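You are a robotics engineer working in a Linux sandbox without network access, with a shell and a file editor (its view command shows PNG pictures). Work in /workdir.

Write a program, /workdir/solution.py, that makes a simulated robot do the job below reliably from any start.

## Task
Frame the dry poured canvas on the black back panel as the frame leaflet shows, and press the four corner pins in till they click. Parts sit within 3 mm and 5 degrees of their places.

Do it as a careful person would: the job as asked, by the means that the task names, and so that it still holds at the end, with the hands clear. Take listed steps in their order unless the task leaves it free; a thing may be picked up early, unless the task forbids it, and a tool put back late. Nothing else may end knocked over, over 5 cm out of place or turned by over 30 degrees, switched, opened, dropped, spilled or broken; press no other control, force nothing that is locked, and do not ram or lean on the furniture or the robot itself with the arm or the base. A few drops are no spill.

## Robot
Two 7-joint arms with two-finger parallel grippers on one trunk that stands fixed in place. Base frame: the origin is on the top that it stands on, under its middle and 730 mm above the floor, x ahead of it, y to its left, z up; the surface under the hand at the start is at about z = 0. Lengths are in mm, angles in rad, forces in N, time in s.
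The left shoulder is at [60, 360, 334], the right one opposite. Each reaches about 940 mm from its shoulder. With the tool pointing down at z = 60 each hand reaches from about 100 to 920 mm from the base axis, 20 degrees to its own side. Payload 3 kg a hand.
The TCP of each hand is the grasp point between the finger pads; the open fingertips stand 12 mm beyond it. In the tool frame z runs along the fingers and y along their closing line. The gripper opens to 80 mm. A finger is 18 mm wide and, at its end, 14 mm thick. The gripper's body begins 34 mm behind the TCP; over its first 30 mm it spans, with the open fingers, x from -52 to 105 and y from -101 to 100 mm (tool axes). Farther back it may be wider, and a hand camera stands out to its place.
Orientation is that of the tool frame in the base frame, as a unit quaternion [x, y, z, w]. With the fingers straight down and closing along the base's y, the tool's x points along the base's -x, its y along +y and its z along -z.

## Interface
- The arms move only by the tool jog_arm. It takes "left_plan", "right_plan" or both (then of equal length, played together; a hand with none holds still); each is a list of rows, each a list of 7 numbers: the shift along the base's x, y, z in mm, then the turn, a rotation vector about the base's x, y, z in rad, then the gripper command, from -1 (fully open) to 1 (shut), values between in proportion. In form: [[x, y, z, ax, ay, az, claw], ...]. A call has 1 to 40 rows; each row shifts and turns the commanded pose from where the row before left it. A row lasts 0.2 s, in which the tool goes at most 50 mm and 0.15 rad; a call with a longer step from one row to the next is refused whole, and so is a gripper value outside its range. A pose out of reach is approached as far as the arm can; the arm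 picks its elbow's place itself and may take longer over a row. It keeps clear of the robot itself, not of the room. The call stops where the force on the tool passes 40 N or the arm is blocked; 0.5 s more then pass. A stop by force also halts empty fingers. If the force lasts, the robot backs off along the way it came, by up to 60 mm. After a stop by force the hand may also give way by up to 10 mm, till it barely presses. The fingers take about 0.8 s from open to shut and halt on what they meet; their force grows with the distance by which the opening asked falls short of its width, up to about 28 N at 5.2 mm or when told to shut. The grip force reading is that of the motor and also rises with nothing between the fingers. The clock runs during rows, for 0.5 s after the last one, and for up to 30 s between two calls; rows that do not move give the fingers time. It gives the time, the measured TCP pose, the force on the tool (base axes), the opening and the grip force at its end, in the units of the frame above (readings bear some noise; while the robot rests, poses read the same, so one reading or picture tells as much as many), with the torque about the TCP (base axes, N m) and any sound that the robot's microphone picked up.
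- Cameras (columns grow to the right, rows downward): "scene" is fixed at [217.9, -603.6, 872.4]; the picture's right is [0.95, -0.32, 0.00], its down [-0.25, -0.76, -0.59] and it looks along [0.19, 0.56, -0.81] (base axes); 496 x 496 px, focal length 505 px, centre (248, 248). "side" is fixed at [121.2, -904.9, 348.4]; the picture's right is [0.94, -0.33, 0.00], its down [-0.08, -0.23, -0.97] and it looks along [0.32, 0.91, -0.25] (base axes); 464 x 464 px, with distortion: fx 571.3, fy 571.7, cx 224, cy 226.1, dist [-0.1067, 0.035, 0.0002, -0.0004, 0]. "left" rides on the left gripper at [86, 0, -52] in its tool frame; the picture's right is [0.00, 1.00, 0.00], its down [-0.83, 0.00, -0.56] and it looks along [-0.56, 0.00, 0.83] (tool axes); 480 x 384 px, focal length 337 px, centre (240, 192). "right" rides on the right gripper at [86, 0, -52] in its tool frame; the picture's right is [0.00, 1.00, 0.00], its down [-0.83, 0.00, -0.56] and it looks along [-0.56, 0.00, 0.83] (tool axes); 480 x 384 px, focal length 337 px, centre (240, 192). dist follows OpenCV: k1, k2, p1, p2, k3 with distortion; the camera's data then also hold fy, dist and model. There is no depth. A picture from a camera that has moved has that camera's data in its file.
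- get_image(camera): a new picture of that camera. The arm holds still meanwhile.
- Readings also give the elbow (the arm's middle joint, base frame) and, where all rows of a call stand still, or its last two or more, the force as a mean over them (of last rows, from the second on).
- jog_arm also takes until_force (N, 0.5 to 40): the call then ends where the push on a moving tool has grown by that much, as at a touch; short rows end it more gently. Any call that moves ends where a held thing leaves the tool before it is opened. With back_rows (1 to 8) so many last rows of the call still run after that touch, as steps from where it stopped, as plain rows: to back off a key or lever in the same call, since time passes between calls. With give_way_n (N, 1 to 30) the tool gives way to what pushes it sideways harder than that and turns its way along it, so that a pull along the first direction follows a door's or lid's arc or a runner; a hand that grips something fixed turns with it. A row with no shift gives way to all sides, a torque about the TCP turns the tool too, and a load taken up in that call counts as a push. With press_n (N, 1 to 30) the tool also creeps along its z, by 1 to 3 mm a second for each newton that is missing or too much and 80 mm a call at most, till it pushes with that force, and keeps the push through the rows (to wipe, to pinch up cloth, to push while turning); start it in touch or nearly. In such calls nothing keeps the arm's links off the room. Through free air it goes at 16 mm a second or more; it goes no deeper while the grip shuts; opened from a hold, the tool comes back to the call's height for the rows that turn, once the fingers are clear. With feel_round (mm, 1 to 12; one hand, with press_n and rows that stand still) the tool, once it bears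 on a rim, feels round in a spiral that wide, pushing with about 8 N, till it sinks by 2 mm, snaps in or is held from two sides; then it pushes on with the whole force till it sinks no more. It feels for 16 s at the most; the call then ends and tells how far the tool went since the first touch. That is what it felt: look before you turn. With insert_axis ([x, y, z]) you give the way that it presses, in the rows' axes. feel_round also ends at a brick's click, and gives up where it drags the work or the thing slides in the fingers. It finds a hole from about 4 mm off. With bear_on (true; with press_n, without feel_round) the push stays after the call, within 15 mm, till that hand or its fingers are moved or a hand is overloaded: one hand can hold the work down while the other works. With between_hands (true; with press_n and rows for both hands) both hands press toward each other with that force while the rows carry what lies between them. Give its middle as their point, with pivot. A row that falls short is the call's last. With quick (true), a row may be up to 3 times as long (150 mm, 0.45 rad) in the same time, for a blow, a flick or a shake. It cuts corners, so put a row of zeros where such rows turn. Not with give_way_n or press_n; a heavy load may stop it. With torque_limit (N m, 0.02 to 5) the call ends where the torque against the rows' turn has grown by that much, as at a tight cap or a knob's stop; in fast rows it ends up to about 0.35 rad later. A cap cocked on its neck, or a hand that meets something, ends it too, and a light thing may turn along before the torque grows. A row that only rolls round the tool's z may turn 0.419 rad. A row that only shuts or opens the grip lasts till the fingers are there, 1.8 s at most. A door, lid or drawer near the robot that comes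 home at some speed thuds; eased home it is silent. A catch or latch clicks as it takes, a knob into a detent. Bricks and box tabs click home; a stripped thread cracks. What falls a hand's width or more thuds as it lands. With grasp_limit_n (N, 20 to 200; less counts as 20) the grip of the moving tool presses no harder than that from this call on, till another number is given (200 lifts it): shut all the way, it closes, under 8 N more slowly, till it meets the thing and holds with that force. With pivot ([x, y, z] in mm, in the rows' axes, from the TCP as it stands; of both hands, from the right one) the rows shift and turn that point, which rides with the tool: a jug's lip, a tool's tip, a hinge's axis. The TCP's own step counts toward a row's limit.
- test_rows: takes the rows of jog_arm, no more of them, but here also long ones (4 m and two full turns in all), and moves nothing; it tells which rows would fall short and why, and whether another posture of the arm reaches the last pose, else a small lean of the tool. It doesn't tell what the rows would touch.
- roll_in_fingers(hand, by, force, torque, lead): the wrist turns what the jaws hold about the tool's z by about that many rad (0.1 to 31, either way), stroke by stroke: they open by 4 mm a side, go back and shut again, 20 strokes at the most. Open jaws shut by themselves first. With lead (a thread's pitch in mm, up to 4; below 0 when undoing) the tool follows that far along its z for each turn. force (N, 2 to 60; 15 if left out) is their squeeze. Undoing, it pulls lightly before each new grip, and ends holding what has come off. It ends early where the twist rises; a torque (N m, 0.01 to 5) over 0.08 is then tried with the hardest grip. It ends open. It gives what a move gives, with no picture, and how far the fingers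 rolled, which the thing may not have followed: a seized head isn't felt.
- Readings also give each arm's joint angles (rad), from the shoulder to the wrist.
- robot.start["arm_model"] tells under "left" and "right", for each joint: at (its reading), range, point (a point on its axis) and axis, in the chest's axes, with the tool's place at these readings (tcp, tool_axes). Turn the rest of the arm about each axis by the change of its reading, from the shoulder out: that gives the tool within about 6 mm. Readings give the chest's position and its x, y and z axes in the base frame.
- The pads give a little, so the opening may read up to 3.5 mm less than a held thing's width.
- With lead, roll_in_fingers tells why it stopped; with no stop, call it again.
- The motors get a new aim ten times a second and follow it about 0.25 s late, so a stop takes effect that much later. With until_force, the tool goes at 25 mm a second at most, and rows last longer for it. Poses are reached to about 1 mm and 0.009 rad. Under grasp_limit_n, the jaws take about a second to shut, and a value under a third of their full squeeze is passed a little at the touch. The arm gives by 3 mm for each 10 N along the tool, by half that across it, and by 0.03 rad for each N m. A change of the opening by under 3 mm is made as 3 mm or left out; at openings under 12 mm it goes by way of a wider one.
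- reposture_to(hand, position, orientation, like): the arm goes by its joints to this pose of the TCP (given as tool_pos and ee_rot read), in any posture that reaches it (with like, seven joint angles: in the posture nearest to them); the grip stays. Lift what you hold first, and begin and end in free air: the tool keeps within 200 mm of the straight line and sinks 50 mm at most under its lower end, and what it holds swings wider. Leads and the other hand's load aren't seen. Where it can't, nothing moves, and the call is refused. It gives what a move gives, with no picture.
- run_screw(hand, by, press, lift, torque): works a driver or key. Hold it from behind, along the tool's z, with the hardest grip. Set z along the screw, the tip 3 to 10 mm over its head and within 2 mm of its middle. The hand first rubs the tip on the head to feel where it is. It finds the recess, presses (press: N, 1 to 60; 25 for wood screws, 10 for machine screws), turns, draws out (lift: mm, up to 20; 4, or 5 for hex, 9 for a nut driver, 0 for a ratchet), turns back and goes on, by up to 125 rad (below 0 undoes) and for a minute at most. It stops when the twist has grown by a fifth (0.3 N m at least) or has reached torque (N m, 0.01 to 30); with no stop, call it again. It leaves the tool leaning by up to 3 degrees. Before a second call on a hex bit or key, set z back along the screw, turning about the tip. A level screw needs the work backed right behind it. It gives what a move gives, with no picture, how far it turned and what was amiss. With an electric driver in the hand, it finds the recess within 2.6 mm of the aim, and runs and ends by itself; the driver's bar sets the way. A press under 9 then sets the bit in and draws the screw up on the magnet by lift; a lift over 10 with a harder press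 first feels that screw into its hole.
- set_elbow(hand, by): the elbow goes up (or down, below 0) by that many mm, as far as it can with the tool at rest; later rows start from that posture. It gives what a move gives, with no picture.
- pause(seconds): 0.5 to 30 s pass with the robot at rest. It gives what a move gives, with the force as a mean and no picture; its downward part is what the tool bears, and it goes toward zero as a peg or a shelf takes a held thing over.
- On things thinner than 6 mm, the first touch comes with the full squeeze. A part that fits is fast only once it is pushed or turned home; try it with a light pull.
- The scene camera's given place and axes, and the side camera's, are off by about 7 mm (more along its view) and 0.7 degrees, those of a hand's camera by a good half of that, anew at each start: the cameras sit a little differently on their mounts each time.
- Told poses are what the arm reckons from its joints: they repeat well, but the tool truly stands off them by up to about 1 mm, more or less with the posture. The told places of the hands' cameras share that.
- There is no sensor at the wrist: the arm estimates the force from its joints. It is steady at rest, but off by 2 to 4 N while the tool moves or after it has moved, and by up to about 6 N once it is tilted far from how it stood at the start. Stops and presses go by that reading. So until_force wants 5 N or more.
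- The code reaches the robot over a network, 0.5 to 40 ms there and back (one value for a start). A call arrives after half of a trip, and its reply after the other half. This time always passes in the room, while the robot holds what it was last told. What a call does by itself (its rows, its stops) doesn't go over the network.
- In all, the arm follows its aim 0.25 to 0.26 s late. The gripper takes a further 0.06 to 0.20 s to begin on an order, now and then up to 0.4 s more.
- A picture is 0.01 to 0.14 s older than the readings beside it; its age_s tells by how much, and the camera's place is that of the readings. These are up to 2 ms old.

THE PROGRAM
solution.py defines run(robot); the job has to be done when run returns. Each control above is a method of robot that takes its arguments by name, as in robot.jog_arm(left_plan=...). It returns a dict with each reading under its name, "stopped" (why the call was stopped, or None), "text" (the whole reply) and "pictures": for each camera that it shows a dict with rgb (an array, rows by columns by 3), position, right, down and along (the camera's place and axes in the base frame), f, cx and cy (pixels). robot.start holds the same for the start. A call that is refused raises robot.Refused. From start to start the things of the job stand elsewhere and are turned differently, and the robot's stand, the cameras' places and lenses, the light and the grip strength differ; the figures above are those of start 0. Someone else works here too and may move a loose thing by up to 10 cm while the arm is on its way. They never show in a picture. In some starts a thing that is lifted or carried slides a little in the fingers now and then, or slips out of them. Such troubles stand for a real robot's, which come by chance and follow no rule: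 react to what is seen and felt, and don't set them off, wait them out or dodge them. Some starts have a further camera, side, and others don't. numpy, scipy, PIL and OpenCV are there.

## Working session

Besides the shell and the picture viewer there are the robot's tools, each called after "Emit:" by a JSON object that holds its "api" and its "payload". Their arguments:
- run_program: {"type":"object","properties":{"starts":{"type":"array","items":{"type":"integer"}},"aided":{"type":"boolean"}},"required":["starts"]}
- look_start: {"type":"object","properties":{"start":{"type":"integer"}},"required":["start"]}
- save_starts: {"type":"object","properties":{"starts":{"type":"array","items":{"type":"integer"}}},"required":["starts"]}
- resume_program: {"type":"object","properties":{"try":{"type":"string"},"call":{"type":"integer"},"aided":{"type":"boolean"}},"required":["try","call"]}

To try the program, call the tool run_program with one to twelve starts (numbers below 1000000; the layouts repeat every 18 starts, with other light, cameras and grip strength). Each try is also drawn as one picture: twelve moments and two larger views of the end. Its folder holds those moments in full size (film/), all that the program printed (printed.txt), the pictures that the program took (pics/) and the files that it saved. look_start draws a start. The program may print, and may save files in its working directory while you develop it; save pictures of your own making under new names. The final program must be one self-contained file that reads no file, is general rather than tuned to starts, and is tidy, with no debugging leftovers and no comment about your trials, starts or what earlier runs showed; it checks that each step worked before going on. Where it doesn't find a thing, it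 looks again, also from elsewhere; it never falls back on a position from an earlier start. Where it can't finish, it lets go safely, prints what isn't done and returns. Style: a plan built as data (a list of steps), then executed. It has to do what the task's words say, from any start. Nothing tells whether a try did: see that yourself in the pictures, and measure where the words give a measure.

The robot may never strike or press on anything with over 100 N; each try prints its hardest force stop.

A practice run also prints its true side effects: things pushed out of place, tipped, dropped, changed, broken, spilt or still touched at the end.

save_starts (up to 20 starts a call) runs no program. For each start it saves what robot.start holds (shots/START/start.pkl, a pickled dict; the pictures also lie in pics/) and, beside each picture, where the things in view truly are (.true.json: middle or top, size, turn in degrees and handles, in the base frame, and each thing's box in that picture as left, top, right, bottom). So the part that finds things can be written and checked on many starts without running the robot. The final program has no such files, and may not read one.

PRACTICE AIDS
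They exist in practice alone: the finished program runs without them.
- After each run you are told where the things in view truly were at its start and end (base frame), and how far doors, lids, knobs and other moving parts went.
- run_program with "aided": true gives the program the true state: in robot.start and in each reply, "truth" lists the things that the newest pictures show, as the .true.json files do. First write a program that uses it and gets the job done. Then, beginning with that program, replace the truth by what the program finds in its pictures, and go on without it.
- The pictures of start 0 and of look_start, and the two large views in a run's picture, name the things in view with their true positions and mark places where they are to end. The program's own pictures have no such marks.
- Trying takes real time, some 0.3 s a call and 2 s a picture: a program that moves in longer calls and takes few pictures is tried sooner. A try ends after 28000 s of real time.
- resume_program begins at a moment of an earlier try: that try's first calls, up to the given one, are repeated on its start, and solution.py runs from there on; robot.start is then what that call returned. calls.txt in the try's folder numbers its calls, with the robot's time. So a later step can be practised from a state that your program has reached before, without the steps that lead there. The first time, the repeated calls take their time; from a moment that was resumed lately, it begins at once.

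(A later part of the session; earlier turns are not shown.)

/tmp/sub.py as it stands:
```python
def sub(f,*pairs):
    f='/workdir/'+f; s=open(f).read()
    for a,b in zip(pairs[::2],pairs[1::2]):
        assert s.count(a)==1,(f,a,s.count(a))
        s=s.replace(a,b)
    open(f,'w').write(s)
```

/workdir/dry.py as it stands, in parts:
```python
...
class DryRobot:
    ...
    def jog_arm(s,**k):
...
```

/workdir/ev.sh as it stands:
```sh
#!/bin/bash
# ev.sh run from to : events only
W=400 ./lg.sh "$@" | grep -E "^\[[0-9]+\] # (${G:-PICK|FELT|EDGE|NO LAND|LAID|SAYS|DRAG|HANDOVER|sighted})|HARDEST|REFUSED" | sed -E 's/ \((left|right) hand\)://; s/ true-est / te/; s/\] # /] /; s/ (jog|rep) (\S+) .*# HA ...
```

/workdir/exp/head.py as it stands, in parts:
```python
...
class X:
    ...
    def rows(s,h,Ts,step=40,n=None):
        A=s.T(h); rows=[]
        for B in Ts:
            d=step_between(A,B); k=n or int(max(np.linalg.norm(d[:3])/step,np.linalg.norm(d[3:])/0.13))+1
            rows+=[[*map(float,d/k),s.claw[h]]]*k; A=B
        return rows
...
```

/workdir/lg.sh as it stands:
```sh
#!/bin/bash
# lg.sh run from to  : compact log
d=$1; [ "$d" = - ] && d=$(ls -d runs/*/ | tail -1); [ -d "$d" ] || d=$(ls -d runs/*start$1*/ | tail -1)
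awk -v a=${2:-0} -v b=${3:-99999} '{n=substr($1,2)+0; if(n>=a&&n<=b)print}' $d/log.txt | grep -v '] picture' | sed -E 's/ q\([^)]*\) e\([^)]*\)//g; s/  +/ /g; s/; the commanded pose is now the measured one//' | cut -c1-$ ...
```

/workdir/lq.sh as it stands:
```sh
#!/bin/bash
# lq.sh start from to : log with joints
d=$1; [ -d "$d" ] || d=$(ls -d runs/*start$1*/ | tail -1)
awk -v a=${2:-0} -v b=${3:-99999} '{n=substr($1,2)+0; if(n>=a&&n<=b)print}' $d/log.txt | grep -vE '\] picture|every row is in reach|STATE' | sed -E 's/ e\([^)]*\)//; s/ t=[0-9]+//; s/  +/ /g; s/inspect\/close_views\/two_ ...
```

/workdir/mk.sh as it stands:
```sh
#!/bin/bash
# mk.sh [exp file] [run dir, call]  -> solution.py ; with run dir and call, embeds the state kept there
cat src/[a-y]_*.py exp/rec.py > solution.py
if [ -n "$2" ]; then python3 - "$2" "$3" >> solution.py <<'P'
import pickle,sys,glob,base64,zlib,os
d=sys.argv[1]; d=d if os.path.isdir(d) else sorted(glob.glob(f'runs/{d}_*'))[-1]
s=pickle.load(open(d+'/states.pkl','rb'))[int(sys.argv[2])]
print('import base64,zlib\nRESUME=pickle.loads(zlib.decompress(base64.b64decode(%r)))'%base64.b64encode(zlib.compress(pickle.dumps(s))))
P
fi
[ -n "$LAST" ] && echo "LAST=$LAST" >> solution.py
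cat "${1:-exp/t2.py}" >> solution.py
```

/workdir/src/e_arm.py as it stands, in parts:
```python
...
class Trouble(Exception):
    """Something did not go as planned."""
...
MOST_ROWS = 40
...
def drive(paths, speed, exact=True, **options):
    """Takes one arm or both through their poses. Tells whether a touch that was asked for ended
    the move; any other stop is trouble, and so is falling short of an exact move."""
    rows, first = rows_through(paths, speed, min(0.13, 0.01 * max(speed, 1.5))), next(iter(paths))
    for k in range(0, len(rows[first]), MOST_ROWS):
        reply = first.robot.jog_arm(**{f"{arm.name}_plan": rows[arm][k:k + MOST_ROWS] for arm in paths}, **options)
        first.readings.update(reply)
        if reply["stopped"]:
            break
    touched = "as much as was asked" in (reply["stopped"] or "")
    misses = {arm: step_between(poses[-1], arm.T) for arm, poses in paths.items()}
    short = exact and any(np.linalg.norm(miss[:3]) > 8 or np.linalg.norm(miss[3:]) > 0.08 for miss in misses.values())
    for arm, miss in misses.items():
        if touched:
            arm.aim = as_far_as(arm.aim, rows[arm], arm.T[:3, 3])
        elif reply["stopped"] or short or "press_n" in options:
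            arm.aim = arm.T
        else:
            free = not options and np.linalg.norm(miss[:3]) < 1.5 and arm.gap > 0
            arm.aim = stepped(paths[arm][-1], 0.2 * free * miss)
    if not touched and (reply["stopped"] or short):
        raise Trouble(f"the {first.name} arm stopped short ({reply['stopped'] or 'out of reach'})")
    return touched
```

```bash
cd /workdir && cat > /tmp/e.py <<'E'
exec(open('/tmp/sub.py').read())
sub('src/e_arm.py',
'''        reply = first.robot.jog_arm(**{f"{arm.name}_plan": rows[arm][k:k + MOST_ROWS] for arm in paths}, **options)
''','''        try:
            reply = first.robot.jog_arm(**{f"{arm.name}_plan": rows[arm][k:k + MOST_ROWS] for arm in paths}, **options)
        except first.robot.Refused as refusal:
            raise Trouble(f"a move was refused ({refusal})") from refusal
''')
E
python3 /tmp/e.py; ./mk.sh && python3 -c "import ast;ast.parse(open('solution.py').read())" && (timeout 500 python3 dry.py 3 | cut -c1-200)
```

```text
L3 done picks 14 calls 546 routes 91 corners 1.46 route cpu 34 of 142
      route left [ 531. -153.   60.] -> [[531.0, -153.0, 85.0], [410.0, 190.0, 106.0], [410.0, 190.0, 56.0]] rooms [31. 37.  1.] via q3 0.00
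      route right [379. 228.  89.] -> [[529.0, 228.0, 209.0], [255.0, -78.0, 90.0]] rooms [36.  0.] via q3 0.00
    rows beyond limits right [263. -78.  68.] q[ 1.2  0.1 -0.3  2.8 -0.2  0.4 -3.6]
```

Emit:
{"api": "run_program", "payload": {"starts": [184,192,183,186,190,194], "aided": true}}

```text
start 184: the program ran to its end; ended at 1093 s after 764 calls; force stops 0; side effects: none; picture: runs/036_start184/film.png
truly, at the start (base frame, mm): canvas spacer middle [293.0, -332.0, 25.0], turned -90.0 degrees; canvas spacer middle [194.0, -296.0, 21.0], turned -71.0 degrees; dry poured canvas middle [413.0, -332.0, 51.0], turned -90.0 degrees; lower frame rail middle [191.0, -58.0, 26.0], turned 69.0 degrees; upper frame rail middle [311.0, 135.0, 29.0], turned 0.0 degrees; lower frame rail middle [353.0, 229.0, 29.0], turned 0.0 degrees; upper frame rail middle [353.0, 287.0, 29.0], turned 0.0 degrees; corner pin middle [535.0, -84.0, 5.0], turned -164.0 degrees; corner pin middle [358.0, -175.0, 21.0], turned -139.0 degrees; corner pin middle [353.0, 84.0, 17.0], turned 6.0 degrees; corner pin middle [233.0, -180.0, 17.0], turned 160.0 degrees; frame leaflet middle [645.0, -55.0, 133.0], turned -89.0 degrees; folded purple paint shirt middle [339.0, -557.0, 31.0], turned -89.0 degrees; back panel middle [353.0, -52.0, 21.0], turned -90.0 degrees
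truly, at the end (base frame, mm): canvas spacer middle [391.0, -52.0, 34.0], turned -90.0 degrees; canvas spacer middle [314.0, -51.0, 34.0], turned 90.0 degrees; dry poured canvas middle [354.0, -52.0, 46.0], turned -90.0 degrees; lower frame rail middle [262.0, -51.0, 38.0], turned 90.0 degrees; upper frame rail middle [352.0, 39.0, 38.0], turned 0.0 degrees; lower frame rail middle [442.0, -51.0, 38.0], turned 90.0 degrees; upper frame rail middle [352.0, -141.0, 38.0], turned 0.0 degrees; corner pin middle [262.0, -141.0, 40.0], turned 90.0 degrees; corner pin middle [442.0, 39.0, 39.0], turned -78.0 degrees; corner pin middle [442.0, -141.0, 40.0], turned -63.0 degrees; corner pin middle [262.0, 39.0, 40.0], turned 45.0 degrees
The canvas is framed.

start 192: the program ran to its end; ended at 1122 s after 764 calls; force stops 0; side effects: none; picture: runs/036_start192/film.png
truly, at the start (base frame, mm): canvas spacer middle [525.0, -186.0, 10.0], turned 87.0 degrees; canvas spacer middle [192.0, -160.0, 21.0], turned 73.0 degrees; dry poured canvas middle [413.0, -182.0, 51.0], turned -90.0 degrees; lower frame rail middle [298.0, 254.0, 29.0], turned 17.0 degrees; upper frame rail middle [353.0, 321.0, 29.0], turned 0.0 degrees; lower frame rail middle [353.0, 379.0, 29.0], turned 0.0 degrees; upper frame rail middle [290.0, 448.0, 29.0], turned -169.0 degrees; corner pin middle [276.0, -279.0, 17.0], turned -104.0 degrees; corner pin middle [396.0, -28.0, 17.0], turned -67.0 degrees; corner pin middle [343.0, -33.0, 17.0], turned -90.0 degrees; corner pin middle [511.0, 37.0, 12.0], turned 28.0 degrees; frame leaflet middle [650.0, 74.0, 133.0], turned -91.0 degrees; yellow paint shirt middle [369.0, 621.0, 36.0], its own corners (two of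 the hem, then the upper outer ends) [[373.0, 542.0, 5.0], [365.0, 614.0, 5.0], [467.0, 670.0, 5.0], [292.0, 566.0, 5.0]], the middle of its top edge [392.0, 705.0, 9.0], 20% lying open; laundry tray middle [378.0, 618.0, 25.0], turned 0.0 degrees; framing board middle [353.0, 98.0, 28.0], turned -90.0 degrees; back panel middle [353.0, 98.0, 21.0], turned -90.0 degrees
truly, at the end (base frame, mm): canvas spacer middle [391.0, 99.0, 34.0], turned -89.0 degrees; canvas spacer middle [314.0, 98.0, 34.0], turned 91.0 degrees; dry poured canvas middle [353.0, 98.0, 46.0], turned -90.0 degrees; lower frame rail middle [263.0, 97.0, 38.0], turned -89.0 degrees; upper frame rail middle [351.0, 188.0, 38.0], turned 1.0 degrees; lower frame rail middle [443.0, 99.0, 38.0], turned 91.0 degrees; upper frame rail middle [354.0, 8.0, 38.0], turned 1.0 degrees; corner pin middle [264.0, 7.0, 39.0], turned -90.0 degrees; corner pin middle [390.0, -29.0, 17.0], turned -68.0 degrees; corner pin middle [339.0, -38.0, 17.0], turned 137.0 degrees; corner pin middle [441.0, 189.0, 40.0], turned 110.0 degrees; framing board middle [353.0, 98.0, 28.0], turned -90.0 degrees; back panel middle [353.0, 98.0, 21.0], turned -89.0 degrees; frame leaflet middle [650.0, 74.0, 133.0], turned -91.0 degrees; folded purple paint shirt middle [339.0, -407.0, 31.0], turned -89.0 degrees; folded teal paint shirt middle [338.0, -415.0, 10.0], turned -91.0 degrees
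dev: too many troubles

start 183: the program ran to its end; ended at 1284 s after 919 calls; force stops 0; side effects: none; picture: runs/036_start183/film.png
truly, at the start (base frame, mm): canvas spacer middle [293.0, -332.0, 25.0], turned -90.0 degrees; canvas spacer middle [218.0, -262.0, 25.0], turned 100.0 degrees; dry poured canvas middle [413.0, -332.0, 51.0], turned -90.0 degrees; lower frame rail middle [353.0, 113.0, 29.0], turned 0.0 degrees; upper frame rail middle [492.0, -23.0, 29.0], turned 86.0 degrees; lower frame rail middle [353.0, 229.0, 29.0], turned 0.0 degrees; upper frame rail middle [285.0, 303.0, 29.0], turned 168.0 degrees; corner pin middle [211.0, -152.0, 17.0], turned 155.0 degrees; corner pin middle [373.0, -185.0, 17.0], turned -82.0 degrees; corner pin middle [399.0, -233.0, 17.0], turned -70.0 degrees; corner pin middle [536.0, -170.0, 5.0], turned 171.0 degrees; frame leaflet middle [643.0, 25.0, 133.0], turned -90.0 degrees; folded purple paint shirt middle [339.0, -557.0, 31.0], turned -89.0 degrees; framing board middle [353.0, -52.0, 28.0], turned -90.0 degrees; back panel middle [353.0, -52.0, 21.0], turned -90.0 degrees; folded teal paint shirt middle [338.0, -565.0, 10.0], turned -91.0 degrees
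truly, at the end (base frame, mm): canvas spacer middle [314.0, -53.0, 34.0], turned -89.0 degrees; canvas spacer middle [392.0, -52.0, 34.0], turned 91.0 degrees; dry poured canvas middle [354.0, -52.0, 46.0], turned -89.0 degrees; lower frame rail middle [443.0, -51.0, 38.0], turned -89.0 degrees; upper frame rail middle [352.0, 38.0, 38.0], turned 1.0 degrees; lower frame rail middle [263.0, -53.0, 38.0], turned -89.0 degrees; upper frame rail middle [354.0, -142.0, 38.0], turned 1.0 degrees; corner pin middle [442.0, 39.0, 39.0], turned 117.0 degrees; corner pin middle [444.0, -141.0, 40.0], turned -46.0 degrees; corner pin middle [536.0, -170.0, 5.0], turned 171.0 degrees; framing board middle [353.0, -52.0, 28.0], turned -90.0 degrees; frame leaflet middle [643.0, 25.0, 133.0], turned -90.0 degrees; back panel middle [353.0, -52.0, 21.0], turned -89.0 degrees; folded purple paint shirt middle [339.0, -557.0, 31.0], turned -89.0 degrees; folded teal paint shirt middle [338.0, -565.0, 10.0], turned -91.0 degrees
dev: too many troubles

start 186: the program ran to its end; ended at 1339 s after 929 calls; force stops 0; side effects: none; picture: runs/036_start186/film.png
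truly, at the start (base frame, mm): canvas spacer middle [292.0, -374.0, 25.0], turned -4.0 degrees; canvas spacer middle [172.0, -308.0, 25.0], turned 93.0 degrees; dry poured canvas middle [363.0, -282.0, 51.0], turned -90.0 degrees; lower frame rail middle [303.0, 163.0, 29.0], turned 0.0 degrees; upper frame rail middle [303.0, 221.0, 29.0], turned 0.0 degrees; lower frame rail middle [303.0, 279.0, 29.0], turned 0.0 degrees; upper frame rail middle [352.0, 332.0, 29.0], turned 6.0 degrees; corner pin middle [415.0, -169.0, 17.0], turned -27.0 degrees; corner pin middle [237.0, -181.0, 17.0], turned 65.0 degrees; corner pin middle [179.0, -165.0, 17.0], turned 120.0 degrees; corner pin middle [346.0, 135.0, 17.0], turned 110.0 degrees; frame leaflet middle [573.0, 20.0, 133.0], turned -92.0 degrees; folded purple paint shirt middle [289.0, -507.0, 31.0], turned -89.0 degrees; folded teal paint shirt middle [288.0, -515.0, 10.0], turned -91.0 degrees; back panel middle [303.0, -2.0, 21.0], turned -90.0 degrees
truly, at the end (base frame, mm): canvas spacer middle [342.0, -1.0, 34.0], turned -89.0 degrees; canvas spacer middle [264.0, -3.0, 34.0], turned -89.0 degrees; dry poured canvas middle [304.0, -2.0, 46.0], turned -89.0 degrees; lower frame rail middle [394.0, -1.0, 38.0], turned 91.0 degrees; upper frame rail middle [305.0, -93.0, 38.0], turned 1.0 degrees; lower frame rail middle [214.0, -4.0, 38.0], turned -89.0 degrees; upper frame rail middle [302.0, 88.0, 38.0], turned 1.0 degrees; corner pin middle [212.0, 86.0, 40.0], turned 49.0 degrees; corner pin middle [392.0, 89.0, 39.0], turned -148.0 degrees; corner pin middle [215.0, -94.0, 40.0], turned 79.0 degrees; corner pin middle [395.0, -91.0, 40.0], turned 47.0 degrees
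The canvas is framed.

start 190: the program ran to its end; ended at 1292 s after 892 calls; force stops 0; side effects: none; picture: runs/036_start190/film.png
truly, at the start (base frame, mm): canvas spacer middle [243.0, -182.0, 25.0], turned -90.0 degrees; canvas spacer middle [164.0, -152.0, 25.0], turned 65.0 degrees; dry poured canvas middle [363.0, -182.0, 51.0], turned -90.0 degrees; lower frame rail middle [303.0, 263.0, 29.0], turned 0.0 degrees; upper frame rail middle [303.0, 321.0, 29.0], turned 0.0 degrees; lower frame rail middle [303.0, 379.0, 29.0], turned 0.0 degrees; upper frame rail middle [303.0, 437.0, 29.0], turned 0.0 degrees; corner pin middle [290.0, -37.0, 17.0], turned -57.0 degrees; corner pin middle [182.0, -276.0, 16.0], turned -9.0 degrees; corner pin middle [446.0, 155.0, 17.0], turned 45.0 degrees; corner pin middle [463.0, 176.0, 5.0], turned -16.0 degrees; frame leaflet middle [592.0, 105.0, 133.0], turned -93.0 degrees
truly, at the end (base frame, mm): canvas spacer middle [341.0, 99.0, 34.0], turned -89.0 degrees; canvas spacer middle [264.0, 98.0, 34.0], turned 90.0 degrees; dry poured canvas middle [302.0, 98.0, 46.0], turned -89.0 degrees; lower frame rail middle [393.0, 100.0, 38.0], turned 91.0 degrees; upper frame rail middle [304.0, 9.0, 38.0], turned -179.0 degrees; lower frame rail middle [212.0, 98.0, 38.0], turned -89.0 degrees; upper frame rail middle [301.0, 189.0, 38.0], turned 1.0 degrees; corner pin middle [214.0, 8.0, 39.0], turned -90.0 degrees; corner pin middle [180.0, -289.0, 12.0], turned -87.0 degrees; corner pin middle [393.0, 10.0, 40.0], turned -99.0 degrees; corner pin middle [391.0, 190.0, 40.0], turned -134.0 degrees; folded purple paint shirt middle [289.0, -407.0, 31.0], turned -89.0 degrees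; folded teal paint shirt middle [288.0, -415.0, 10.0], turned -91.0 degrees; framing board middle [303.0, 98.0, 28.0], turned -90.0 degrees; back panel middle [303.0, 99.0, 21.0], turned -89.0 degrees
dev: too many troubles

start 194: the program ran to its end; ended at 972 s after 682 calls; force stops 0; side effects: none; picture: runs/036_start194/film.png
truly, at the start (base frame, mm): canvas spacer middle [293.0, -232.0, 25.0], turned -90.0 degrees; canvas spacer middle [238.0, -232.0, 25.0], turned -90.0 degrees; dry poured canvas middle [413.0, -232.0, 51.0], turned -90.0 degrees; lower frame rail middle [353.0, 213.0, 29.0], turned 0.0 degrees; upper frame rail middle [353.0, 271.0, 29.0], turned 0.0 degrees; lower frame rail middle [353.0, 329.0, 29.0], turned 0.0 degrees; upper frame rail middle [335.0, 393.0, 29.0], turned -170.0 degrees; corner pin middle [504.0, 83.0, 12.0], turned 0.0 degrees; corner pin middle [498.0, 35.0, 15.0], turned 53.0 degrees; frame leaflet middle [651.0, 20.0, 133.0], turned -90.0 degrees; back panel middle [353.0, 48.0, 21.0], turned -90.0 degrees; framing board middle [353.0, 48.0, 28.0], turned -90.0 degrees; yellow paint shirt middle [369.0, 571.0, 36.0], its own corners (two of the hem, then the upper outer ends) [[373.0, 492.0, 5.0], [365.0, 564.0, 5.0], [467.0, 620.0, 5.0], [292.0, 516.0, 5.0]], the middle of its top edge [392.0, 655.0, 9.0], 20% lying open; laundry tray middle [378.0, 568.0, 25.0], turned 0.0 degrees
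truly, at the end (base frame, mm): canvas spacer middle [391.0, 47.0, 34.0], turned -90.0 degrees; canvas spacer middle [313.0, 47.0, 34.0], turned -90.0 degrees; dry poured canvas middle [352.0, 47.0, 46.0], turned -90.0 degrees; lower frame rail middle [262.0, 48.0, 38.0], turned -91.0 degrees; upper frame rail middle [353.0, 137.0, 38.0], turned 0.0 degrees; lower frame rail middle [443.0, 47.0, 38.0], turned 90.0 degrees; upper frame rail middle [352.0, -43.0, 38.0], turned 180.0 degrees; corner pin middle [263.0, 138.0, 39.0], turned -16.0 degrees; corner pin middle [443.0, 137.0, 40.0], turned 55.0 degrees; corner pin middle [442.0, -43.0, 40.0], turned -45.0 degrees; corner pin middle [262.0, -42.0, 40.0], turned -113.0 degrees
The canvas is framed.
```

```bash
cd /workdir; for s in 192 183 190; do echo == $s; G='PICK|NO LAND|LAID|SAYS|DRAG|HANDOVER|END|EDGE None|FELT.*False' W=150 ./ev.sh $s; done
```

```text
== 192
[76] PICK spacer [-161. -258.4 19.8] R1.7(o16/p-25 k0 d0.4)
[116] PICK spacer [ 172.4 -284.4 9.5] R12.0(o-37/p0 k20 d8.0)
[144] HANDOVER True
[155] LAID [-179.7 -200.1 13.2]
[170] PICK spacer [-179.5 -200.2 11.8] R1.7(o3/p15 k10 d0.2)
[260] DRAG sweep [ -10.4 -131.4 17.3]
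[260] DRAG swept False [ -10.4 -131.4 17.3]
[260] DRAG sweep [ -10.4 -131.4 17.3]
[260] DRAG swept False [ -10.4 -131.4 17.3]
[260] DRAG pin [ -10.4 -131.4 17.3] [array([-75., -3.]), array([-20., -1.]), array([-45., -2.])]
[290] PICK lower rail [ 0.6 280.6 29.2] L1.2(o38/p-10 k0 d0.3)
[331] PICK lower rail [-54.7 155.6 28.9] L1.7(o20/p-25 k0 d0.4)
[372] PICK upper rail [ -0.3 222.6 28.7] L1.2(o38/p-10 k0 d0.3)
[417] PICK upper rail [-62.4 349.7 29.2] L2.2(o56/p-18 k0 d0.3)
[468] PICK pin [157.5 -60.8 11.7] L2.1(l32 k0 d1.1)
[512] PICK pin [ 43.2 -126.6 17.9] R5.8(l0E k0 d4.0)
[519] SAYS Trying again: the fingers missed a pin.
[536] PICK pin [ 39.8 -125.6 18.7] L5.6(l0E k0 d4.0)
[543] SAYS Trying again: the fingers missed a pin.
[556] PICK pin [ -78.1 -378.2 16.1] L5.9(l-45 k0 d4.0)
[581] LAID [ 90. 225.2 22.3]
[581] reposture_to inspect/close_views/two_views/make_way/park/pass_to/swing REFUSED it found no way there; nothing moved [480. 400. 600.] [-0.1 -0.3 
[595] PICK pin [ 91.3 225.3 17.1] R2.0(l39 k0 d0.2)
[640] PICK pin [ 38.2 -126.8 17.3] L7.4(l0E k10 d4.0)
[648] SAYS Trying again: the fingers met something beside a pin.
[660] DRAG sweep [ -14.9 -136.5 18.1]
[660] DRAG swept False [ -14.9 -136.5 18.1]
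[660] DRAG pin [ -14.9 -136.5 18.1] [array([-32., -31.]), array([-69., -30.]), array([-54., -52.])]
[660] SAYS Trying again: there is no way to take a pin.
[676] DRAG sweep [ -14.2 -136.4 17.6]
[676] DRAG swept False [ -14.2 -136.4 17.6]
[676] DRAG pin [ -14.2 -136.4 17.6] [array([-18., -8.]), array([-14., -14.]), array([-75., -5.])]
[676] SAYS Trying again: there is no way to take a pin.
[688] DRAG sweep [ -14. -135.8 17.9]
[688] DRAG swept False [ -14. -135.8 17.9]
[688] DRAG pin [ -14. -135.8 17.9] [array([-20., -1.]), array([20., 1.]), array([18., 8.])]
[688] SAYS Trying again: there is no way to take a pin.
[700] DRAG sweep [ -14.5 -136.1 17.7]
[700] DRAG swept False [ -14.5 -136.1 17.7]
[700] DRAG pin [ -14.5 -136.1 17.7] [array([-15., -14.]), array([-18., -8.]), array([-75., -4.])]
[700] SAYS Trying again: there is no way to take a pin.
[712] DRAG sweep [ -14.3 -136.2 17.4]
[712] DRAG swept False [ -14.3 -136.2 17.4]
[712] DRAG pin [ -14.3 -136.2 17.4] [array([-69., -30.]), array([-33., -31.]), array([-55., -51.])]
[712] SAYS Trying again: there is no way to take a pin.
[724] DRAG sweep [ -14.5 -136.4 17.8]
[724] DRAG swept False [ -14.5 -136.4 17.8]
[724] DRAG pin [ -14.5 -136.4 17.8] [array([-14., -14.]), array([-18., -8.]), array([-75., -5.])]
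[724] SAYS Trying again: there is no way to take a pin.
[737] DRAG sweep [ -13.3 -136.5 18.4]
[737] DRAG swept False [ -13.3 -136.5 18.4]
[737] DRAG pin [ -13.3 -136.5 18.4] [array([-18., -8.]), array([-14., -14.]), array([-75., -5.])]
[737] SAYS Trying again: there is no way to take a pin.
[750] DRAG sweep [ -13.8 -136.3 16.6]
[750] DRAG swept False [ -13.8 -136.3 16.6]
[750] DRAG pin [ -13.8 -136.3 16.6] [array([-32., -32.]), array([-68., -31.]), array([-53., -53.])]
[750] SAYS Trying again: there is no way to take a pin.
[763] DRAG sweep [ -14.8 -136.4 17.4]
[763] DRAG swept False [ -14.8 -136.4 17.4]
[763] DRAG pin [ -14.8 -136.4 17.4] [array([-32., -31.]), array([-54., -52.]), array([-68., -31.])]
[763] SAYS Trying again: there is no way to take a pin.
[763] END cpu 304 real 1095
== 183
[74] PICK spacer [ -59.5 -280. 24.3] L1.1(o0/p0 k0 d0.1)
[115] PICK spacer [-134.6 -210.2 24.4] L3.2(o37/p0 k0 d0.0)
[223] PICK lower rail [ -0.6 164.9 28.8] R1.2(o27/p10 k0 d0.3)
[234] SAYS Trying again: the right arm has no clear way.
[244] LAID [ 0.5 175.5 28.7]
[253] PICK lower rail [ -0.2 175.6 28.7] R1.4(o24/p0 k0 d0.5)
[294] PICK lower rail [ -0.7 280.8 28.6] R1.6(o27/p15 k0 d0.3)
[337] PICK upper rail [-68.7 354.6 28.4] R1.6(o-24/p0 k0 d0.4)
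[342] SAYS Trying again: a upper rail has been moved.
[371] PICK upper rail [-68.7 354.8 28.7] R1.7(o-27/p-10 k0 d0.4)
[421] PICK upper rail [138.8 28.9 28.5] L3.5(o24/p0 k10 d0.8)
[471] PICK pin [ 168.7 -122.9 15.5] R6.2(l0E k10 d4.0)
[476] SAYS Trying again: a pin has been moved.
[498] PICK pin [ 46.3 -181. 17.1] R5.8(l0E k0 d4.0)
[541] LAID [120.3 200.2 17.6]
[554] PICK pin [120.8 200.5 17.7] L5.2(l0E k0 d4.0)
[576] LAID [ 60.4 199.6 18.9]
[589] PICK pin [ 58. 198. 17.] R1.7(l39 k0 d0.3)
[634] PICK pin [-142.4 -99.7 16.1] L6.8(l-33fs k0 d4.0)
[663] LAID [ 89.9 224.7 17.5]
[672] PICK pin [ 88.8 224.7 17. ] L1.3(l39 k0 d0.2)
[711] DRAG sweep [ 19.8 -132.7 19.6]
[711] DRAG swept False [ 19.8 -132.7 19.6]
[711] DRAG pin [ 19.8 -132.7 19.6] [array([-12., -16.]), array([17., 10.]), array([20., 4.])]
[738] PICK pin [ 15.9 -134.4 17.8] R7.3(l0E k0 d4.0)
[769] LAID [120.6 174.4 17.2]
[777] PICK pin [120.8 173.5 17.1] R1.7(l39 k0 d0.3)
[817] DRAG sweep [ 183. -118.1 5.9]
[817] DRAG swept False [ 183. -118.1 5.9]
[817] DRAG pin [ 183. -118.1 5.9] [array([-10., -74.]), array([-21., -40.]), array([ -9., -18.])]
[817] SAYS Trying again: there is no way to take a pin.
[830] DRAG sweep [ 182.6 -118. 6.3]
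[830] DRAG swept False [ 182.6 -118. 6.3]
[830] DRAG pin [ 182.6 -118. 6.3] [array([ -9., -74.]), array([-20., -40.]), array([ -9., -18.])]
[830] SAYS Trying again: there is no way to take a pin.
[841] DRAG sweep [ 183. -117.5 6. ]
[841] DRAG swept False [ 183. -117.5 6. ]
[841] DRAG pin [ 183. -117.5 6. ] [array([-10., -74.]), array([-21., -40.]), array([ -9., -18.])]
[841] SAYS Trying again: there is no way to take a pin.
[853] DRAG sweep [ 183. -117.7 5.8]
[853] DRAG swept False [ 183. -117.7 5.8]
[853] DRAG pin [ 183. -117.7 5.8] [array([-10., -74.]), array([-21., -40.]), array([ -9., -18.])]
[853] SAYS Trying again: there is no way to take a pin.
[865] DRAG sweep [ 183.2 -118.2 5.5]
[865] DRAG swept False [ 183.2 -118.2 5.5]
[865] DRAG pin [ 183.2 -118.2 5.5] [array([-10., -74.]), array([-21., -40.]), array([ -9., -18.])]
[865] SAYS Trying again: there is no way to take a pin.
[879] DRAG sweep [ 183.1 -117.9 6. ]
[879] DRAG swept False [ 183.1 -117.9 6. ]
[879] DRAG pin [ 183.1 -117.9 6. ] [array([-10., -74.]), array([-21., -40.]), array([ -9., -18.])]
[879] SAYS Trying again: there is no way to take a pin.
[893] DRAG sweep [ 183.2 -117.6 6.9]
[893] DRAG swept False [ 183.2 -117.6 6.9]
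[893] DRAG pin [ 183.2 -117.6 6.9] [array([-10., -74.]), array([-21., -40.]), array([ -9., -18.])]
[893] SAYS Trying again: there is no way to take a pin.
[906] DRAG sweep [ 183.3 -117.9 7.1]
[906] DRAG swept False [ 183.3 -117.9 7.1]
[906] DRAG pin [ 183.3 -117.9 7.1] [array([-10., -74.]), array([-21., -40.]), array([ -9., -18.])]
[906] SAYS Trying again: there is no way to take a pin.
[919] DRAG sweep [ 183.3 -118. 7.4]
[919] DRAG swept False [ 183.3 -118. 7.4]
[919] DRAG pin [ 183.3 -118. 7.4] [array([-10., -74.]), array([ -9., -18.]), array([-21., -40.])]
[919] SAYS Trying again: there is no way to take a pin.
[919] END cpu 347 real 1220
== 190
[71] reposture_to survey/pass_to/swing REFUSED it found no way there; nothing moved [301. 410. 254.] [ 1.4 -1.6 -1. 3. -1.2 2.2 -0.5]
[87] PICK spacer [ -59.7 -280.4 24.2] L1.5(o23/p15 k0 d0.0)
[131] PICK spacer [-139.1 -249.6 24.7] R2.4(o-2/p-30 k0 d0.3)
[222] PICK lower rail [ 0.2 164.7 28.7] L1.5(o38/p-18 k0 d0.3)
[264] PICK lower rail [ 0.8 280.9 28.8] L2.8(o56/p-10 k0 d1.0)
[311] PICK upper rail [ 0.1 222.3 28.6] R1.7(o27/p10 k0 d0.3)
[361] PICK upper rail [ 0.6 339. 28.5] L2.0(o56/p-10 k0 d0.3)
[366] SAYS Trying again: a upper rail has been moved.
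[386] PICK upper rail [ 12.1 271.4 28.6] L1.6(o20/p-25 k0 d0.4)
[442] PICK pin [159.8 77.4 6.3] R7.4(l0E k0 d4.0)
[472] LAID [ 60.7 200.9 17.4]
[487] PICK pin [ 61.1 201.9 17.3] L3.0(l32 k0 d1.2)
[530] PICK pin [143.6 56. 16.4] L6.7(l-18s k10 d4.0)
[554] LAID [ 90. 225.3 17.9]
[565] PICK pin [ 89.1 223.2 17.2] L1.3(l39 k0 d0.2)
[609] PICK pin [ -12.9 -134.5 17.9] L7.7(l0E k10 d4.0)
[635] LAID [119.4 249.6 16.1]
[645] PICK pin [120.3 250.9 17.5] L2.2(l52 k0 d0.9)
[692] PICK pin [-120.9 -374.5 16.1] L10.7(l45 k20 d4.0)
[702] SAYS Trying again: the fingers missed a pin.
[715] DRAG sweep [-123.3 -387.2 12. ]
[715] DRAG swept False [-123.3 -387.2 12. ]
[715] DRAG pin [-123.3 -387.2 12. ] []
[715] SAYS Trying again: there is no way to take a pin.
[730] DRAG sweep [-123. -386.5 11.3]
[730] DRAG swept False [-123. -386.5 11.3]
[730] DRAG pin [-123. -386.5 11.3] []
[730] SAYS Trying again: there is no way to take a pin.
[748] PICK pin [-123.3 -387.4 11.5] L11.7(l60 k20 d4.0)
[752] reposture_to take/pass_to/swing REFUSED it found no way there; nothing moved [ 174. -267. 62.] [ 1.1 0.7 0.2 2.1 -0.4 -0.2 -3.1]
[757] reposture_to take/pass_to/swing REFUSED it found no way there; nothing moved [ 174. -267. 62.] [ 1.1 0.7 0.2 2.1 -0.4 -0.2 -3.1]
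[759] reposture_to take/pass_to/swing REFUSED it found no way there; nothing moved [ 174. -267. 62.] [ 1.1 0.7 0.2 2.1 -0.4 -0.2 -3.1]
[762] reposture_to take/pass_to/swing REFUSED it found no way there; nothing moved [ 174. -267. 62.] [ 1.1 0.7 0.2 2.1 -0.4 -0.2 -3.1]
[763] SAYS Trying again: the left arm finds no way.
[775] DRAG sweep [-123.2 -387.1 12.1]
[775] DRAG swept False [-123.2 -387.1 12.1]
[775] DRAG pin [-123.2 -387.1 12.1] []
[775] SAYS Trying again: there is no way to take a pin.
[797] PICK pin [-123.1 -386. 12.2] L16.3(l60 k20 d4.0)
[801] reposture_to take/pass_to/swing REFUSED it found no way there; nothing moved [ 174. -266. 62.] [ 1.2 0.7 0.1 2.2 -0.4 -0.2 -3.1]
[806] reposture_to take/pass_to/swing REFUSED it found no way there; nothing moved [ 174. -266. 62.] [ 1.2 0.7 0.1 2.2 -0.4 -0.2 -3.1]
[808] reposture_to take/pass_to/swing REFUSED it found no way there; nothing moved [ 174. -266. 62.] [ 1.2 0.7 0.1 2.2 -0.4 -0.2 -3.1]
[810] reposture_to take/pass_to/swing REFUSED it found no way there; nothing moved [ 174. -266. 62.] [ 1.2 0.7 0.1 2.2 -0.4 -0.2 -3.1]
[811] SAYS Trying again: the left arm finds no way.
[823] DRAG sweep [-123.5 -387.3 11.7]
[823] DRAG swept False [-123.5 -387.3 11.7]
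[823] DRAG pin [-123.5 -387.3 11.7] []
[823] SAYS Trying again: there is no way to take a pin.
[845] PICK pin [-123. -386. 12.3] L23.8(l60 k20 d4.0)
[849] reposture_to take/pass_to/swing REFUSED it found no way there; nothing moved [ 174. -266. 63.] [ 1.1 0.7 0.2 2.2 -0.4 -0.2 -3.1]
[854] reposture_to take/pass_to/swing REFUSED it found no way there; nothing moved [ 174. -266. 63.] [ 1.1 0.7 0.2 2.2 -0.4 -0.2 -3.1]
[857] reposture_to take/pass_to/swing REFUSED it found no way there; nothing moved [ 174. -266. 63.] [ 1.1 0.7 0.2 2.2 -0.4 -0.2 -3.1]
[860] reposture_to take/pass_to/swing REFUSED it found no way there; nothing moved [ 174. -266. 63.] [ 1.1 0.7 0.2 2.2 -0.4 -0.2 -3.1]
[861] SAYS Trying again: the left arm finds no way.
[870] reposture_to inspect/close_views/two_views/pass_to/swing REFUSED it found no way there; nothing moved [ 210. -271. 100.] [ 1.3 0.6 0. 1.8 0.4 0.
[874] DRAG sweep [-123.2 -387.5 11.8]
[874] DRAG swept False [-123.2 -387.5 11.8]
[874] DRAG pin [-123.2 -387.5 11.8] []
[874] SAYS Trying again: there is no way to take a pin.
[876] SAYS Trying again: the left arm stopped short (stopped in row 3 the arm was blocked (arm near the other arm)).
[878] SAYS Trying again: the left arm stopped short (stopped in row 2 the arm was blocked (arm near the other arm)).
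[878] END cpu 335 real 1189
```

```bash
cd /workdir && for s in 184 186 194; do echo == $s; G='PICK|NO LAND|LAID|SAYS|DRAG|HANDOVER|END|EDGE None|FELT.*False' W=130 ./ev.sh $s | grep -v REFUSED; done
```

```text
== 184
[72] PICK spacer [ -60.2 -279.4 24.2] L1.0(o0/p0 k0 d0.1)
[114] DRAG spacer [-159.5 -243.8 20.5] [array([ 0., 20.]), array([-7., 19.]), array([ 7., -19.])]
[140] PICK spacer [-163.7 -231.5 12.2] L10.2(o34/p-30 k10 d0.3)
[237] PICK pin [-120.5 -128.1 16.7] R5.9(l-23fs k0 d4.0)
[262] LAID [119.9 199.6 17.1]
[276] PICK pin [ 5.9 -123.5 20.7] R9.9(l-23fs k40 d4.0)
[311] LAID [ 60.2 224.5 25.7]
[329] PICK pin [181.5 -32.2 5.7] R9.1(l0E k0 d4.0)
[364] LAID [ 59.5 -200. 17.4]
[379] PICK lower rail [ -0.3 281.2 28.7] L1.4(o38/p-10 k0 d0.6)
[420] PICK lower rail [-163. -5.5 25.4] L2.1(o60/p0 k0 d0.7)
[467] PICK upper rail [-42.1 187.4 28.7] L1.2(o38/p-10 k0 d0.3)
[511] PICK upper rail [ -0.7 339.7 28.8] L1.5(o38/p-10 k0 d0.6)
[560] PICK pin [ -0.4 135.1 17.7] R1.3(l39 k0 d0.2)
[601] PICK pin [119.1 199.5 17.2] R3.1(l32 k0 d1.3)
[648] PICK pin [ 60.6 221.3 17.5] R1.4(l39 k0 d0.3)
[688] PICK pin [ 59.7 -199.2 17.1] R5.3(l0E k0 d4.0)
[721] LAID [120.1 174.9 17.2]
[729] PICK pin [120.8 173.8 16.9] R3.0(l52 k0 d1.2)
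[764] SAYS The canvas is framed.
[764] END cpu 261 real 1038
== 186
[77] PICK spacer [ -12.6 -372.1 24.9] L3.5(o20/p0 k0 d0.2)
[120] PICK spacer [-132.1 -305.4 24.7] L6.6(o59/p-30 k0 d0.2)
[221] PICK lower rail [ 1.1 165.4 28.7] L1.7(o-3/p-18 k0 d0.9)
[266] PICK lower rail [ 1.1 281.7 28.5] R2.1(o24/p0 k0 d0.9)
[316] PICK upper rail [ 51.1 333.6 29. ] L1.6(o38/p-10 k0 d0.5)
[365] PICK upper rail [ 0.8 223.5 28.3] R1.6(o-27/p-10 k0 d0.4)
[410] PICK pin [ 43.8 137.4 16.7] R5.5(l0E k0 d4.0)
[431] SAYS Trying again: the right arm stopped short (stopped the held thing left the tool).
[456] PICK pin [ 37.3 174.9 17.5] L4.7(l-20 k0 d4.0)
[477] LAID [ 90.5 275.4 16.9]
[490] PICK pin [ 86.1 278. 17. ] R1.9(l45 k0 d0.2)
[532] PICK pin [ 110.8 -167.7 17.4] R5.2(l0E k0 d4.0)
[563] LAID [-59.8 200.4 17. ]
[580] PICK pin [-57.1 201.4 17.3] R5.0(l0f k0 d4.0)
[594] SAYS Trying again: the right arm stopped short (stopped the held thing left the tool).
[621] PICK pin [-47.7 195.2 17.2] R5.2(l0f k0 d4.0)
[645] LAID [ 30.3 199.3 16.6]
[655] PICK pin [ 30.4 200. 17.1] R2.3(l39 k0 d0.5)
[664] SAYS Trying again: the right arm stopped short (stopped in row 4 the held thing left the tool).
[692] PICK pin [ 31.3 205.9 17. ] R3.8(l39 k0 d0.5)
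[742] PICK pin [ -66.3 -178.1 17.4] L7.0(l0E k0 d4.0)
[767] LAID [119.2 274.6 17.9]
[776] PICK pin [127.8 273.8 17.3] L1.2(l39 k0 d0.2)
[818] PICK pin [-124.7 -162.5 17.4] L7.1(l12 k0 d4.0)
[844] LAID [ 90.8 225.2 18. ]
[852] PICK pin [ 91.6 226.6 17.6] L2.7(l32 k0 d1.7)
[868] SAYS Trying again: the left arm stopped short (stopped in row 8 the held thing left the tool).
[885] PICK pin [19. 31. 59.4] L2.8(l52 k0 d0.8)
[926] SAYS The canvas is framed.
[926] END cpu 440 real 1377
== 194
[74] PICK spacer [ -60.6 -280.1 24.3] L0.9(o0/p0 k0 d0.1)
[114] PICK spacer [-115.5 -280.5 24.6] L1.7(o20/p0 k0 d0.6)
[217] PICK pin [ -23.9 -124.4 18.1] R6.2(l0E k10 d4.0)
[248] LAID [ 59.8 -349.9 17.5]
[264] PICK pin [ -65.6 -127.3 17.2] L7.9(l0E k10 d4.0)
[287] LAID [-119.4 -249.4 17.6]
[302] PICK lower rail [ -0.1 164.8 29. ] L1.2(o-3/p-18 k0 d0.3)
[344] PICK lower rail [ 0.5 280.6 29. ] L1.4(o38/p-10 k0 d0.5)
[385] PICK upper rail [ 0.5 222.4 28.8] L1.2(o-3/p-18 k0 d0.3)
[429] PICK upper rail [-17.5 344.4 29. ] L1.9(o56/p-10 k0 d0.6)
[476] PICK pin [151.2 34.4 11.9] L1.9(l32 k0 d1.1)
[522] PICK pin [-119.7 -249.6 16.9] R1.8(l39 k0 d0.3)
[564] PICK pin [ 60.5 -350.5 17. ] R2.7(l32 k0 d1.3)
[610] PICK pin [146.4 -11.5 14.5] L6.7(l-18s k10 d4.0)
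[636] LAID [ -0.1 224.7 18.3]
[645] PICK pin [ -4.6 224.3 17.4] L3.0(l39 k10 d0.4)
[682] SAYS The canvas is framed.
[682] END cpu 240 real 950
```

```bash
cd /workdir && W=200 ./lq.sh 192 255 290 | grep -v "^\[[0-9]*\] test"; W=200 ./lq.sh 192 508 520;  W=200 ./lq.sh 192 534 544; W=200 ./lq.sh 192 638 649
```

```text
[255] jog free_pins/free_one/insp/pass_to R1 p(346.6 -30.6 109.9) F(0.1 0.3 -0.5) w80.1 q(0.8 0.1 0.0 2.6 0.1 0.5 0.7) 
[258] rep free_pins/free_one/insp/pass_to/swing R0 p(349.7 -28.6 109.2) F(-1.5 -1.9 -3.2) w80.1 q(0.9 0.1 -0.0 2.7 0.1 0.3 -3.4) 
[259] jog free_pins/free_one/insp/pass_to R1 p(351.3 -28.5 110.4) F(-1.8 -1.5 -3.3) w80.1 q(0.9 0.1 -0.0 2.6 0.0 0.3 -3.4) 
[260] # inspect pin 0.80 [ 1. 0.3 -0.6 0.8 -1.2 -0.1] te[ 0.5 0.2 -0.3] tilt 83 at [ -10.4 -131.4 17.3] misfit 116.1
[260] # DRAG sweep [ -10.4 -131.4 17.3]
[260] # DRAG swept False [ -10.4 -131.4 17.3]
[260] # DRAG sweep [ -10.4 -131.4 17.3]
[260] # DRAG swept False [ -10.4 -131.4 17.3]
[260] # DRAG pin [ -10.4 -131.4 17.3] [array([-75., -3.]), array([-20., -1.]), array([-45., -2.])]
[263] jog free_pins/free_one/drag/set_gap R3 p(351.2 -28.6 110.2) F(-1.9 -1.5 -3.3) w0.0 q(0.9 0.1 -0.0 2.6 0.0 0.3 -3.4) 
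[264] rep free_pins/free_one/drag/pass_to/swing R0 p(358.4 -20.4 96.6) F(1.2 0.4 -2.1) w0.0 q(0.9 0.2 -0.0 2.6 0.7 0.4 -1.9) 
[265] jog free_pins/free_one/drag/pass_to R1 p(358.6 -20.8 97.0) F(1.5 -0.6 -2.5) w0.0 q(0.9 0.2 -0.0 2.6 0.7 0.4 -1.9) 
[266] jog free_pins/free_one/drag/pass_to R1 p(358.4 -20.5 72.4) F(-0.6 1.2 -0.2) w0.0 q(0.8 0.3 0.0 2.5 0.8 0.3 -2.0) 
[268] jog free_pins/free_one/drag R5 p(358.4 -20.8 46.1) F(1.1 1.9 -0.5) w0.0 q(0.8 0.4 0.1 2.5 0.8 0.3 -2.0) 
[269] jog free_pins/free_one/drag/touch {'until_force': 6} R6 p(358.8 -20.5 41.5) F(-0.5 1.9 -1.0) w0.0 q(0.8 0.4 0.1 2.5 0.9 0.3 -2.0) stopped in row 6: TOUCH
[270] jog free_pins/free_one/drag R3 p(359.0 -20.3 41.3) F(-2.0 1.1 4.9) w0.0 q(0.8 0.4 0.1 2.5 0.9 0.3 -2.0) 
[271] jog free_pins/free_one/drag/touch {'until_force': 15} R7 p(338.5 -21.3 39.2) F(1.2 -0.5 -3.9) w0.0 q(0.8 0.4 0.1 2.5 0.9 0.2 -2.1) 
[272] jog free_pins/free_one/drag R5 p(338.2 -21.3 71.3) F(1.4 0.7 -2.8) w0.0 q(0.8 0.3 0.1 2.6 0.8 0.3 -2.0) 
[273] jog free_pins/free_one/first_within_reach/within_reach/make_way/park/pass_to R1 p(338.0 -21.8 96.2) F(1.8 -0.8 -3.8) w0.0 q(0.8 0.2 0.1 2.6 0.7 0.4 -1.9) 
[274] rep free_pins/free_one/first_within_reach/within_reach/make_way/park/pass_to/swing R0 p(522.6 -113.8 340.2) F(1.0 1.5 -3.0) w0.0 q(0.4 -0.1 0.0 2.2 0.4 1.0 -1.0) 
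[275] rep free_pins/free_one/first_within_reach/within_reach/make_way/park/pass_to/swing R0 p(479.9 -400.2 599.9) F(0.8 0.9 -1.7) w0.0 q(-0.1 -0.3 -0.0 1.7 -0.0 1.7 -0.1) 
[276] jog free_pins/free_one/first_within_reach/within_reach/make_way/park/pass_to R1 p(479.9 -400.2 599.9) F(0.9 0.7 -1.9) w0.0 q(-0.1 -0.3 -0.0 1.7 -0.0 1.7 -0.1) 
[282] rep insp/pass_to/swing L0 p(480.2 393.3 389.6) F(0.1 1.4 0.2) w79.8 q(-0.1 -0.3 0.0 2.2 -0.0 1.4 -0.1) 
[283] rep insp/pass_to/swing L0 p(356.3 378.8 177.8) F(0.7 0.0 -0.2) w79.8 q(-0.1 -0.3 0.0 2.8 -0.0 1.0 -0.0) 
[284] jog insp/pass_to L1 p(356.3 378.9 177.6) F(1.0 0.1 -0.3) w79.8 q(-0.1 -0.3 0.0 2.8 -0.0 1.0 -0.0) 
[287] rep insp/pass_to/swing L0 p(395.3 452.6 152.1) F(-0.8 1.5 -1.3) w79.8 q(-0.3 -0.1 -0.1 2.7 0.2 0.8 -2.6) 
[288] jog insp/pass_to L1 p(395.2 452.7 152.0) F(-0.7 1.4 -1.4) w79.8 q(-0.3 -0.1 -0.1 2.8 0.2 0.8 -2.6) 
[289] # inspect lower rail 0.90 [ 0.2 -0.1 0.4 -0.4 0.2 0. ] te[ 0.4 0.1 -0.2] tilt 0 at [ 0.6 280.6 29.2] misfit 390.7
[290] # PICK lower rail [ 0.6 280.6 29.2] L1.2(o38/p-10 k0 d0.3)
[509] rep insp/pass_to/swing R0 p(391.4 -31.0 108.9) F(-0.1 1.0 -0.8) w80.1 q(0.7 0.2 0.1 2.5 -0.2 0.5 -1.1) 
[510] jog insp/pass_to R1 p(390.8 -29.6 109.2) F(0.3 0.7 -1.1) w80.1 q(0.7 0.2 0.1 2.5 -0.2 0.5 -1.1) 
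[511] # inspect pin 0.80 [-0.4 0.5 0.2 1.3 1.7 -0.1] te[-0.1 0.2 -0.9] tilt 83 at [ 43.2 -126.6 17.9] misfit 91.1
[512] # PICK pin [ 43.2 -126.6 17.9] R5.8(l0E k0 d4.0)
[513] jog take/set_gap R3 p(391.1 -29.4 109.2) F(-0.5 1.2 -1.1) w20.6 q(0.7 0.2 0.1 2.5 -0.2 0.5 -1.1) 
[514] jog take/pass_to R5 p(377.9 -27.3 109.5) F(3.6 1.0 -1.1) w20.6 q(0.7 0.2 0.1 2.5 0.1 0.5 -0.8) 
[515] jog take/pass_to R2 p(377.5 -27.3 60.0) F(1.0 0.7 -0.7) w20.6 q(0.7 0.3 0.1 2.5 0.1 0.4 -0.9) 
[517] jog take R3 p(377.9 -27.5 43.7) F(0.4 2.4 0.4) w20.6 q(0.7 0.4 0.1 2.5 0.1 0.4 -0.9) 
[518] jog take/touch {'until_force': 8} R3 p(379.5 -26.6 37.7) F(1.8 1.6 4.6) w20.6 q(0.7 0.4 0.1 2.5 0.1 0.4 -0.9) 
[519] jog take/set_gap R3 p(378.5 -26.3 39.0) F(0.7 2.5 7.5) w0.0 q(0.7 0.4 0.1 2.5 0.1 0.4 -0.9) 
[519] # SAYS Trying again: the fingers missed a pin.
[520] jog recover/set_gap R3 p(378.5 -26.2 39.4) F(1.3 1.5 -0.9) w8.0 q(0.7 0.4 0.1 2.5 0.1 0.4 -0.9) 
[534] jog insp/pass_to L1 p(389.4 -25.5 109.8) F(-0.3 1.4 -0.7) w80.1 q(0.8 0.3 0.1 2.3 -0.1 0.6 -0.8) 
[535] # inspect pin 0.61 [-0.5 -0.9 3.5 -0.4 1.6 0. ] te[ 1.3 -0.7 -1.7] tilt 83 at [ 39.8 -125.6 18.7] misfit 93.4
[535] # sighted pin 0.61 [ 39.9 -125.6 18.7] up 0.07
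[536] # PICK pin [ 39.8 -125.6 18.7] L5.6(l0E k0 d4.0)
[537] jog take/set_gap L3 p(389.6 -25.6 109.7) F(-0.1 1.3 -0.3) w16.1 q(0.8 0.3 0.1 2.3 -0.2 0.6 -0.7) 
[538] jog take/pass_to L2 p(374.2 -27.3 84.6) F(-0.7 0.4 -0.8) w16.1 q(0.8 0.3 0.1 2.4 0.0 0.5 -0.7) 
[539] jog take/pass_to L1 p(373.3 -27.3 60.0) F(0.4 2.2 0.1) w16.1 q(0.8 0.4 0.1 2.4 0.0 0.4 -0.7) 
[541] jog take L3 p(373.5 -27.4 43.6) F(0.2 2.1 0.7) w16.1 q(0.8 0.4 0.1 2.3 0.0 0.4 -0.7) 
[542] jog take/touch {'until_force': 8} L3 p(375.0 -27.5 37.9) F(2.3 3.7 4.7) w15.7 q(0.8 0.5 0.1 2.3 0.0 0.4 -0.7) 
[543] jog take/set_gap L3 p(374.1 -27.9 38.7) F(-0.2 3.4 7.3) w0.0 q(0.8 0.5 0.1 2.3 0.0 0.4 -0.7) 
[543] # SAYS Trying again: the fingers missed a pin.
[544] jog recover/set_gap L3 p(373.9 -27.8 39.1) F(0.5 2.4 0.5) w8.0 q(0.8 0.5 0.1 2.3 0.0 0.4 -0.7) 
[638] rep first_within_reach/within_reach/make_way/park/pass_to/swing R0 p(479.3 -400.7 600.2) F(0.9 0.6 -3.7) w80.1 q(-0.1 -0.3 -0.0 1.7 -0.0 1.7 -0.1) 
[639] jog first_within_reach/within_reach/make_way/park/pass_to R1 p(480.6 -399.7 600.2) F(-0.2 0.6 -3.8) w80.1 q(-0.1 -0.3 -0.0 1.7 -0.0 1.7 -0.1) 
[640] # PICK pin [ 38.2 -126.8 17.3] L7.4(l0E k10 d4.0)
[641] jog take/set_gap L3 p(480.0 400.3 600.0) F(-0.8 0.8 -1.0) w16.4 q(-0.0 -0.3 -0.0 1.7 -0.0 1.7 -0.1) 
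[642] rep take/pass_to/swing L0 p(550.8 122.4 350.6) F(-0.4 2.3 -0.8) w16.4 q(0.3 -0.0 0.1 2.1 0.2 1.1 0.8) 
[643] rep take/pass_to/swing L0 p(373.4 -25.2 85.1) F(-0.1 1.3 -0.4) w16.4 q(0.9 0.3 0.0 2.4 0.5 0.4 1.8) 
[644] jog take/pass_to L1 p(372.5 -25.7 86.6) F(-0.1 1.2 -0.5) w16.4 q(0.9 0.3 0.0 2.4 0.5 0.4 1.8) 
[645] jog take/pass_to L1 p(372.7 -24.5 60.8) F(-2.2 2.2 -0.2) w16.4 q(0.8 0.4 0.1 2.4 0.6 0.3 1.7) 
[647] jog take L3 p(372.6 -24.7 44.4) F(-1.0 1.8 0.0) w16.4 q(0.8 0.4 0.1 2.4 0.6 0.3 1.7) 
[648] jog take/touch {'until_force': 8} L4 p(373.2 -25.3 36.8) F(-0.6 1.8 0.8) w16.4 q(0.8 0.4 0.1 2.4 0.6 0.3 1.7) stopped in row 4: TOUCH
[648] # SAYS Trying again: the fingers met something beside a pin.
[649] jog recover/set_gap L3 p(373.3 -25.2 37.2) F(-0.5 1.6 1.1) w23.4 q(0.8 0.4 0.1 2.4 0.6 0.3 1.7) 
```

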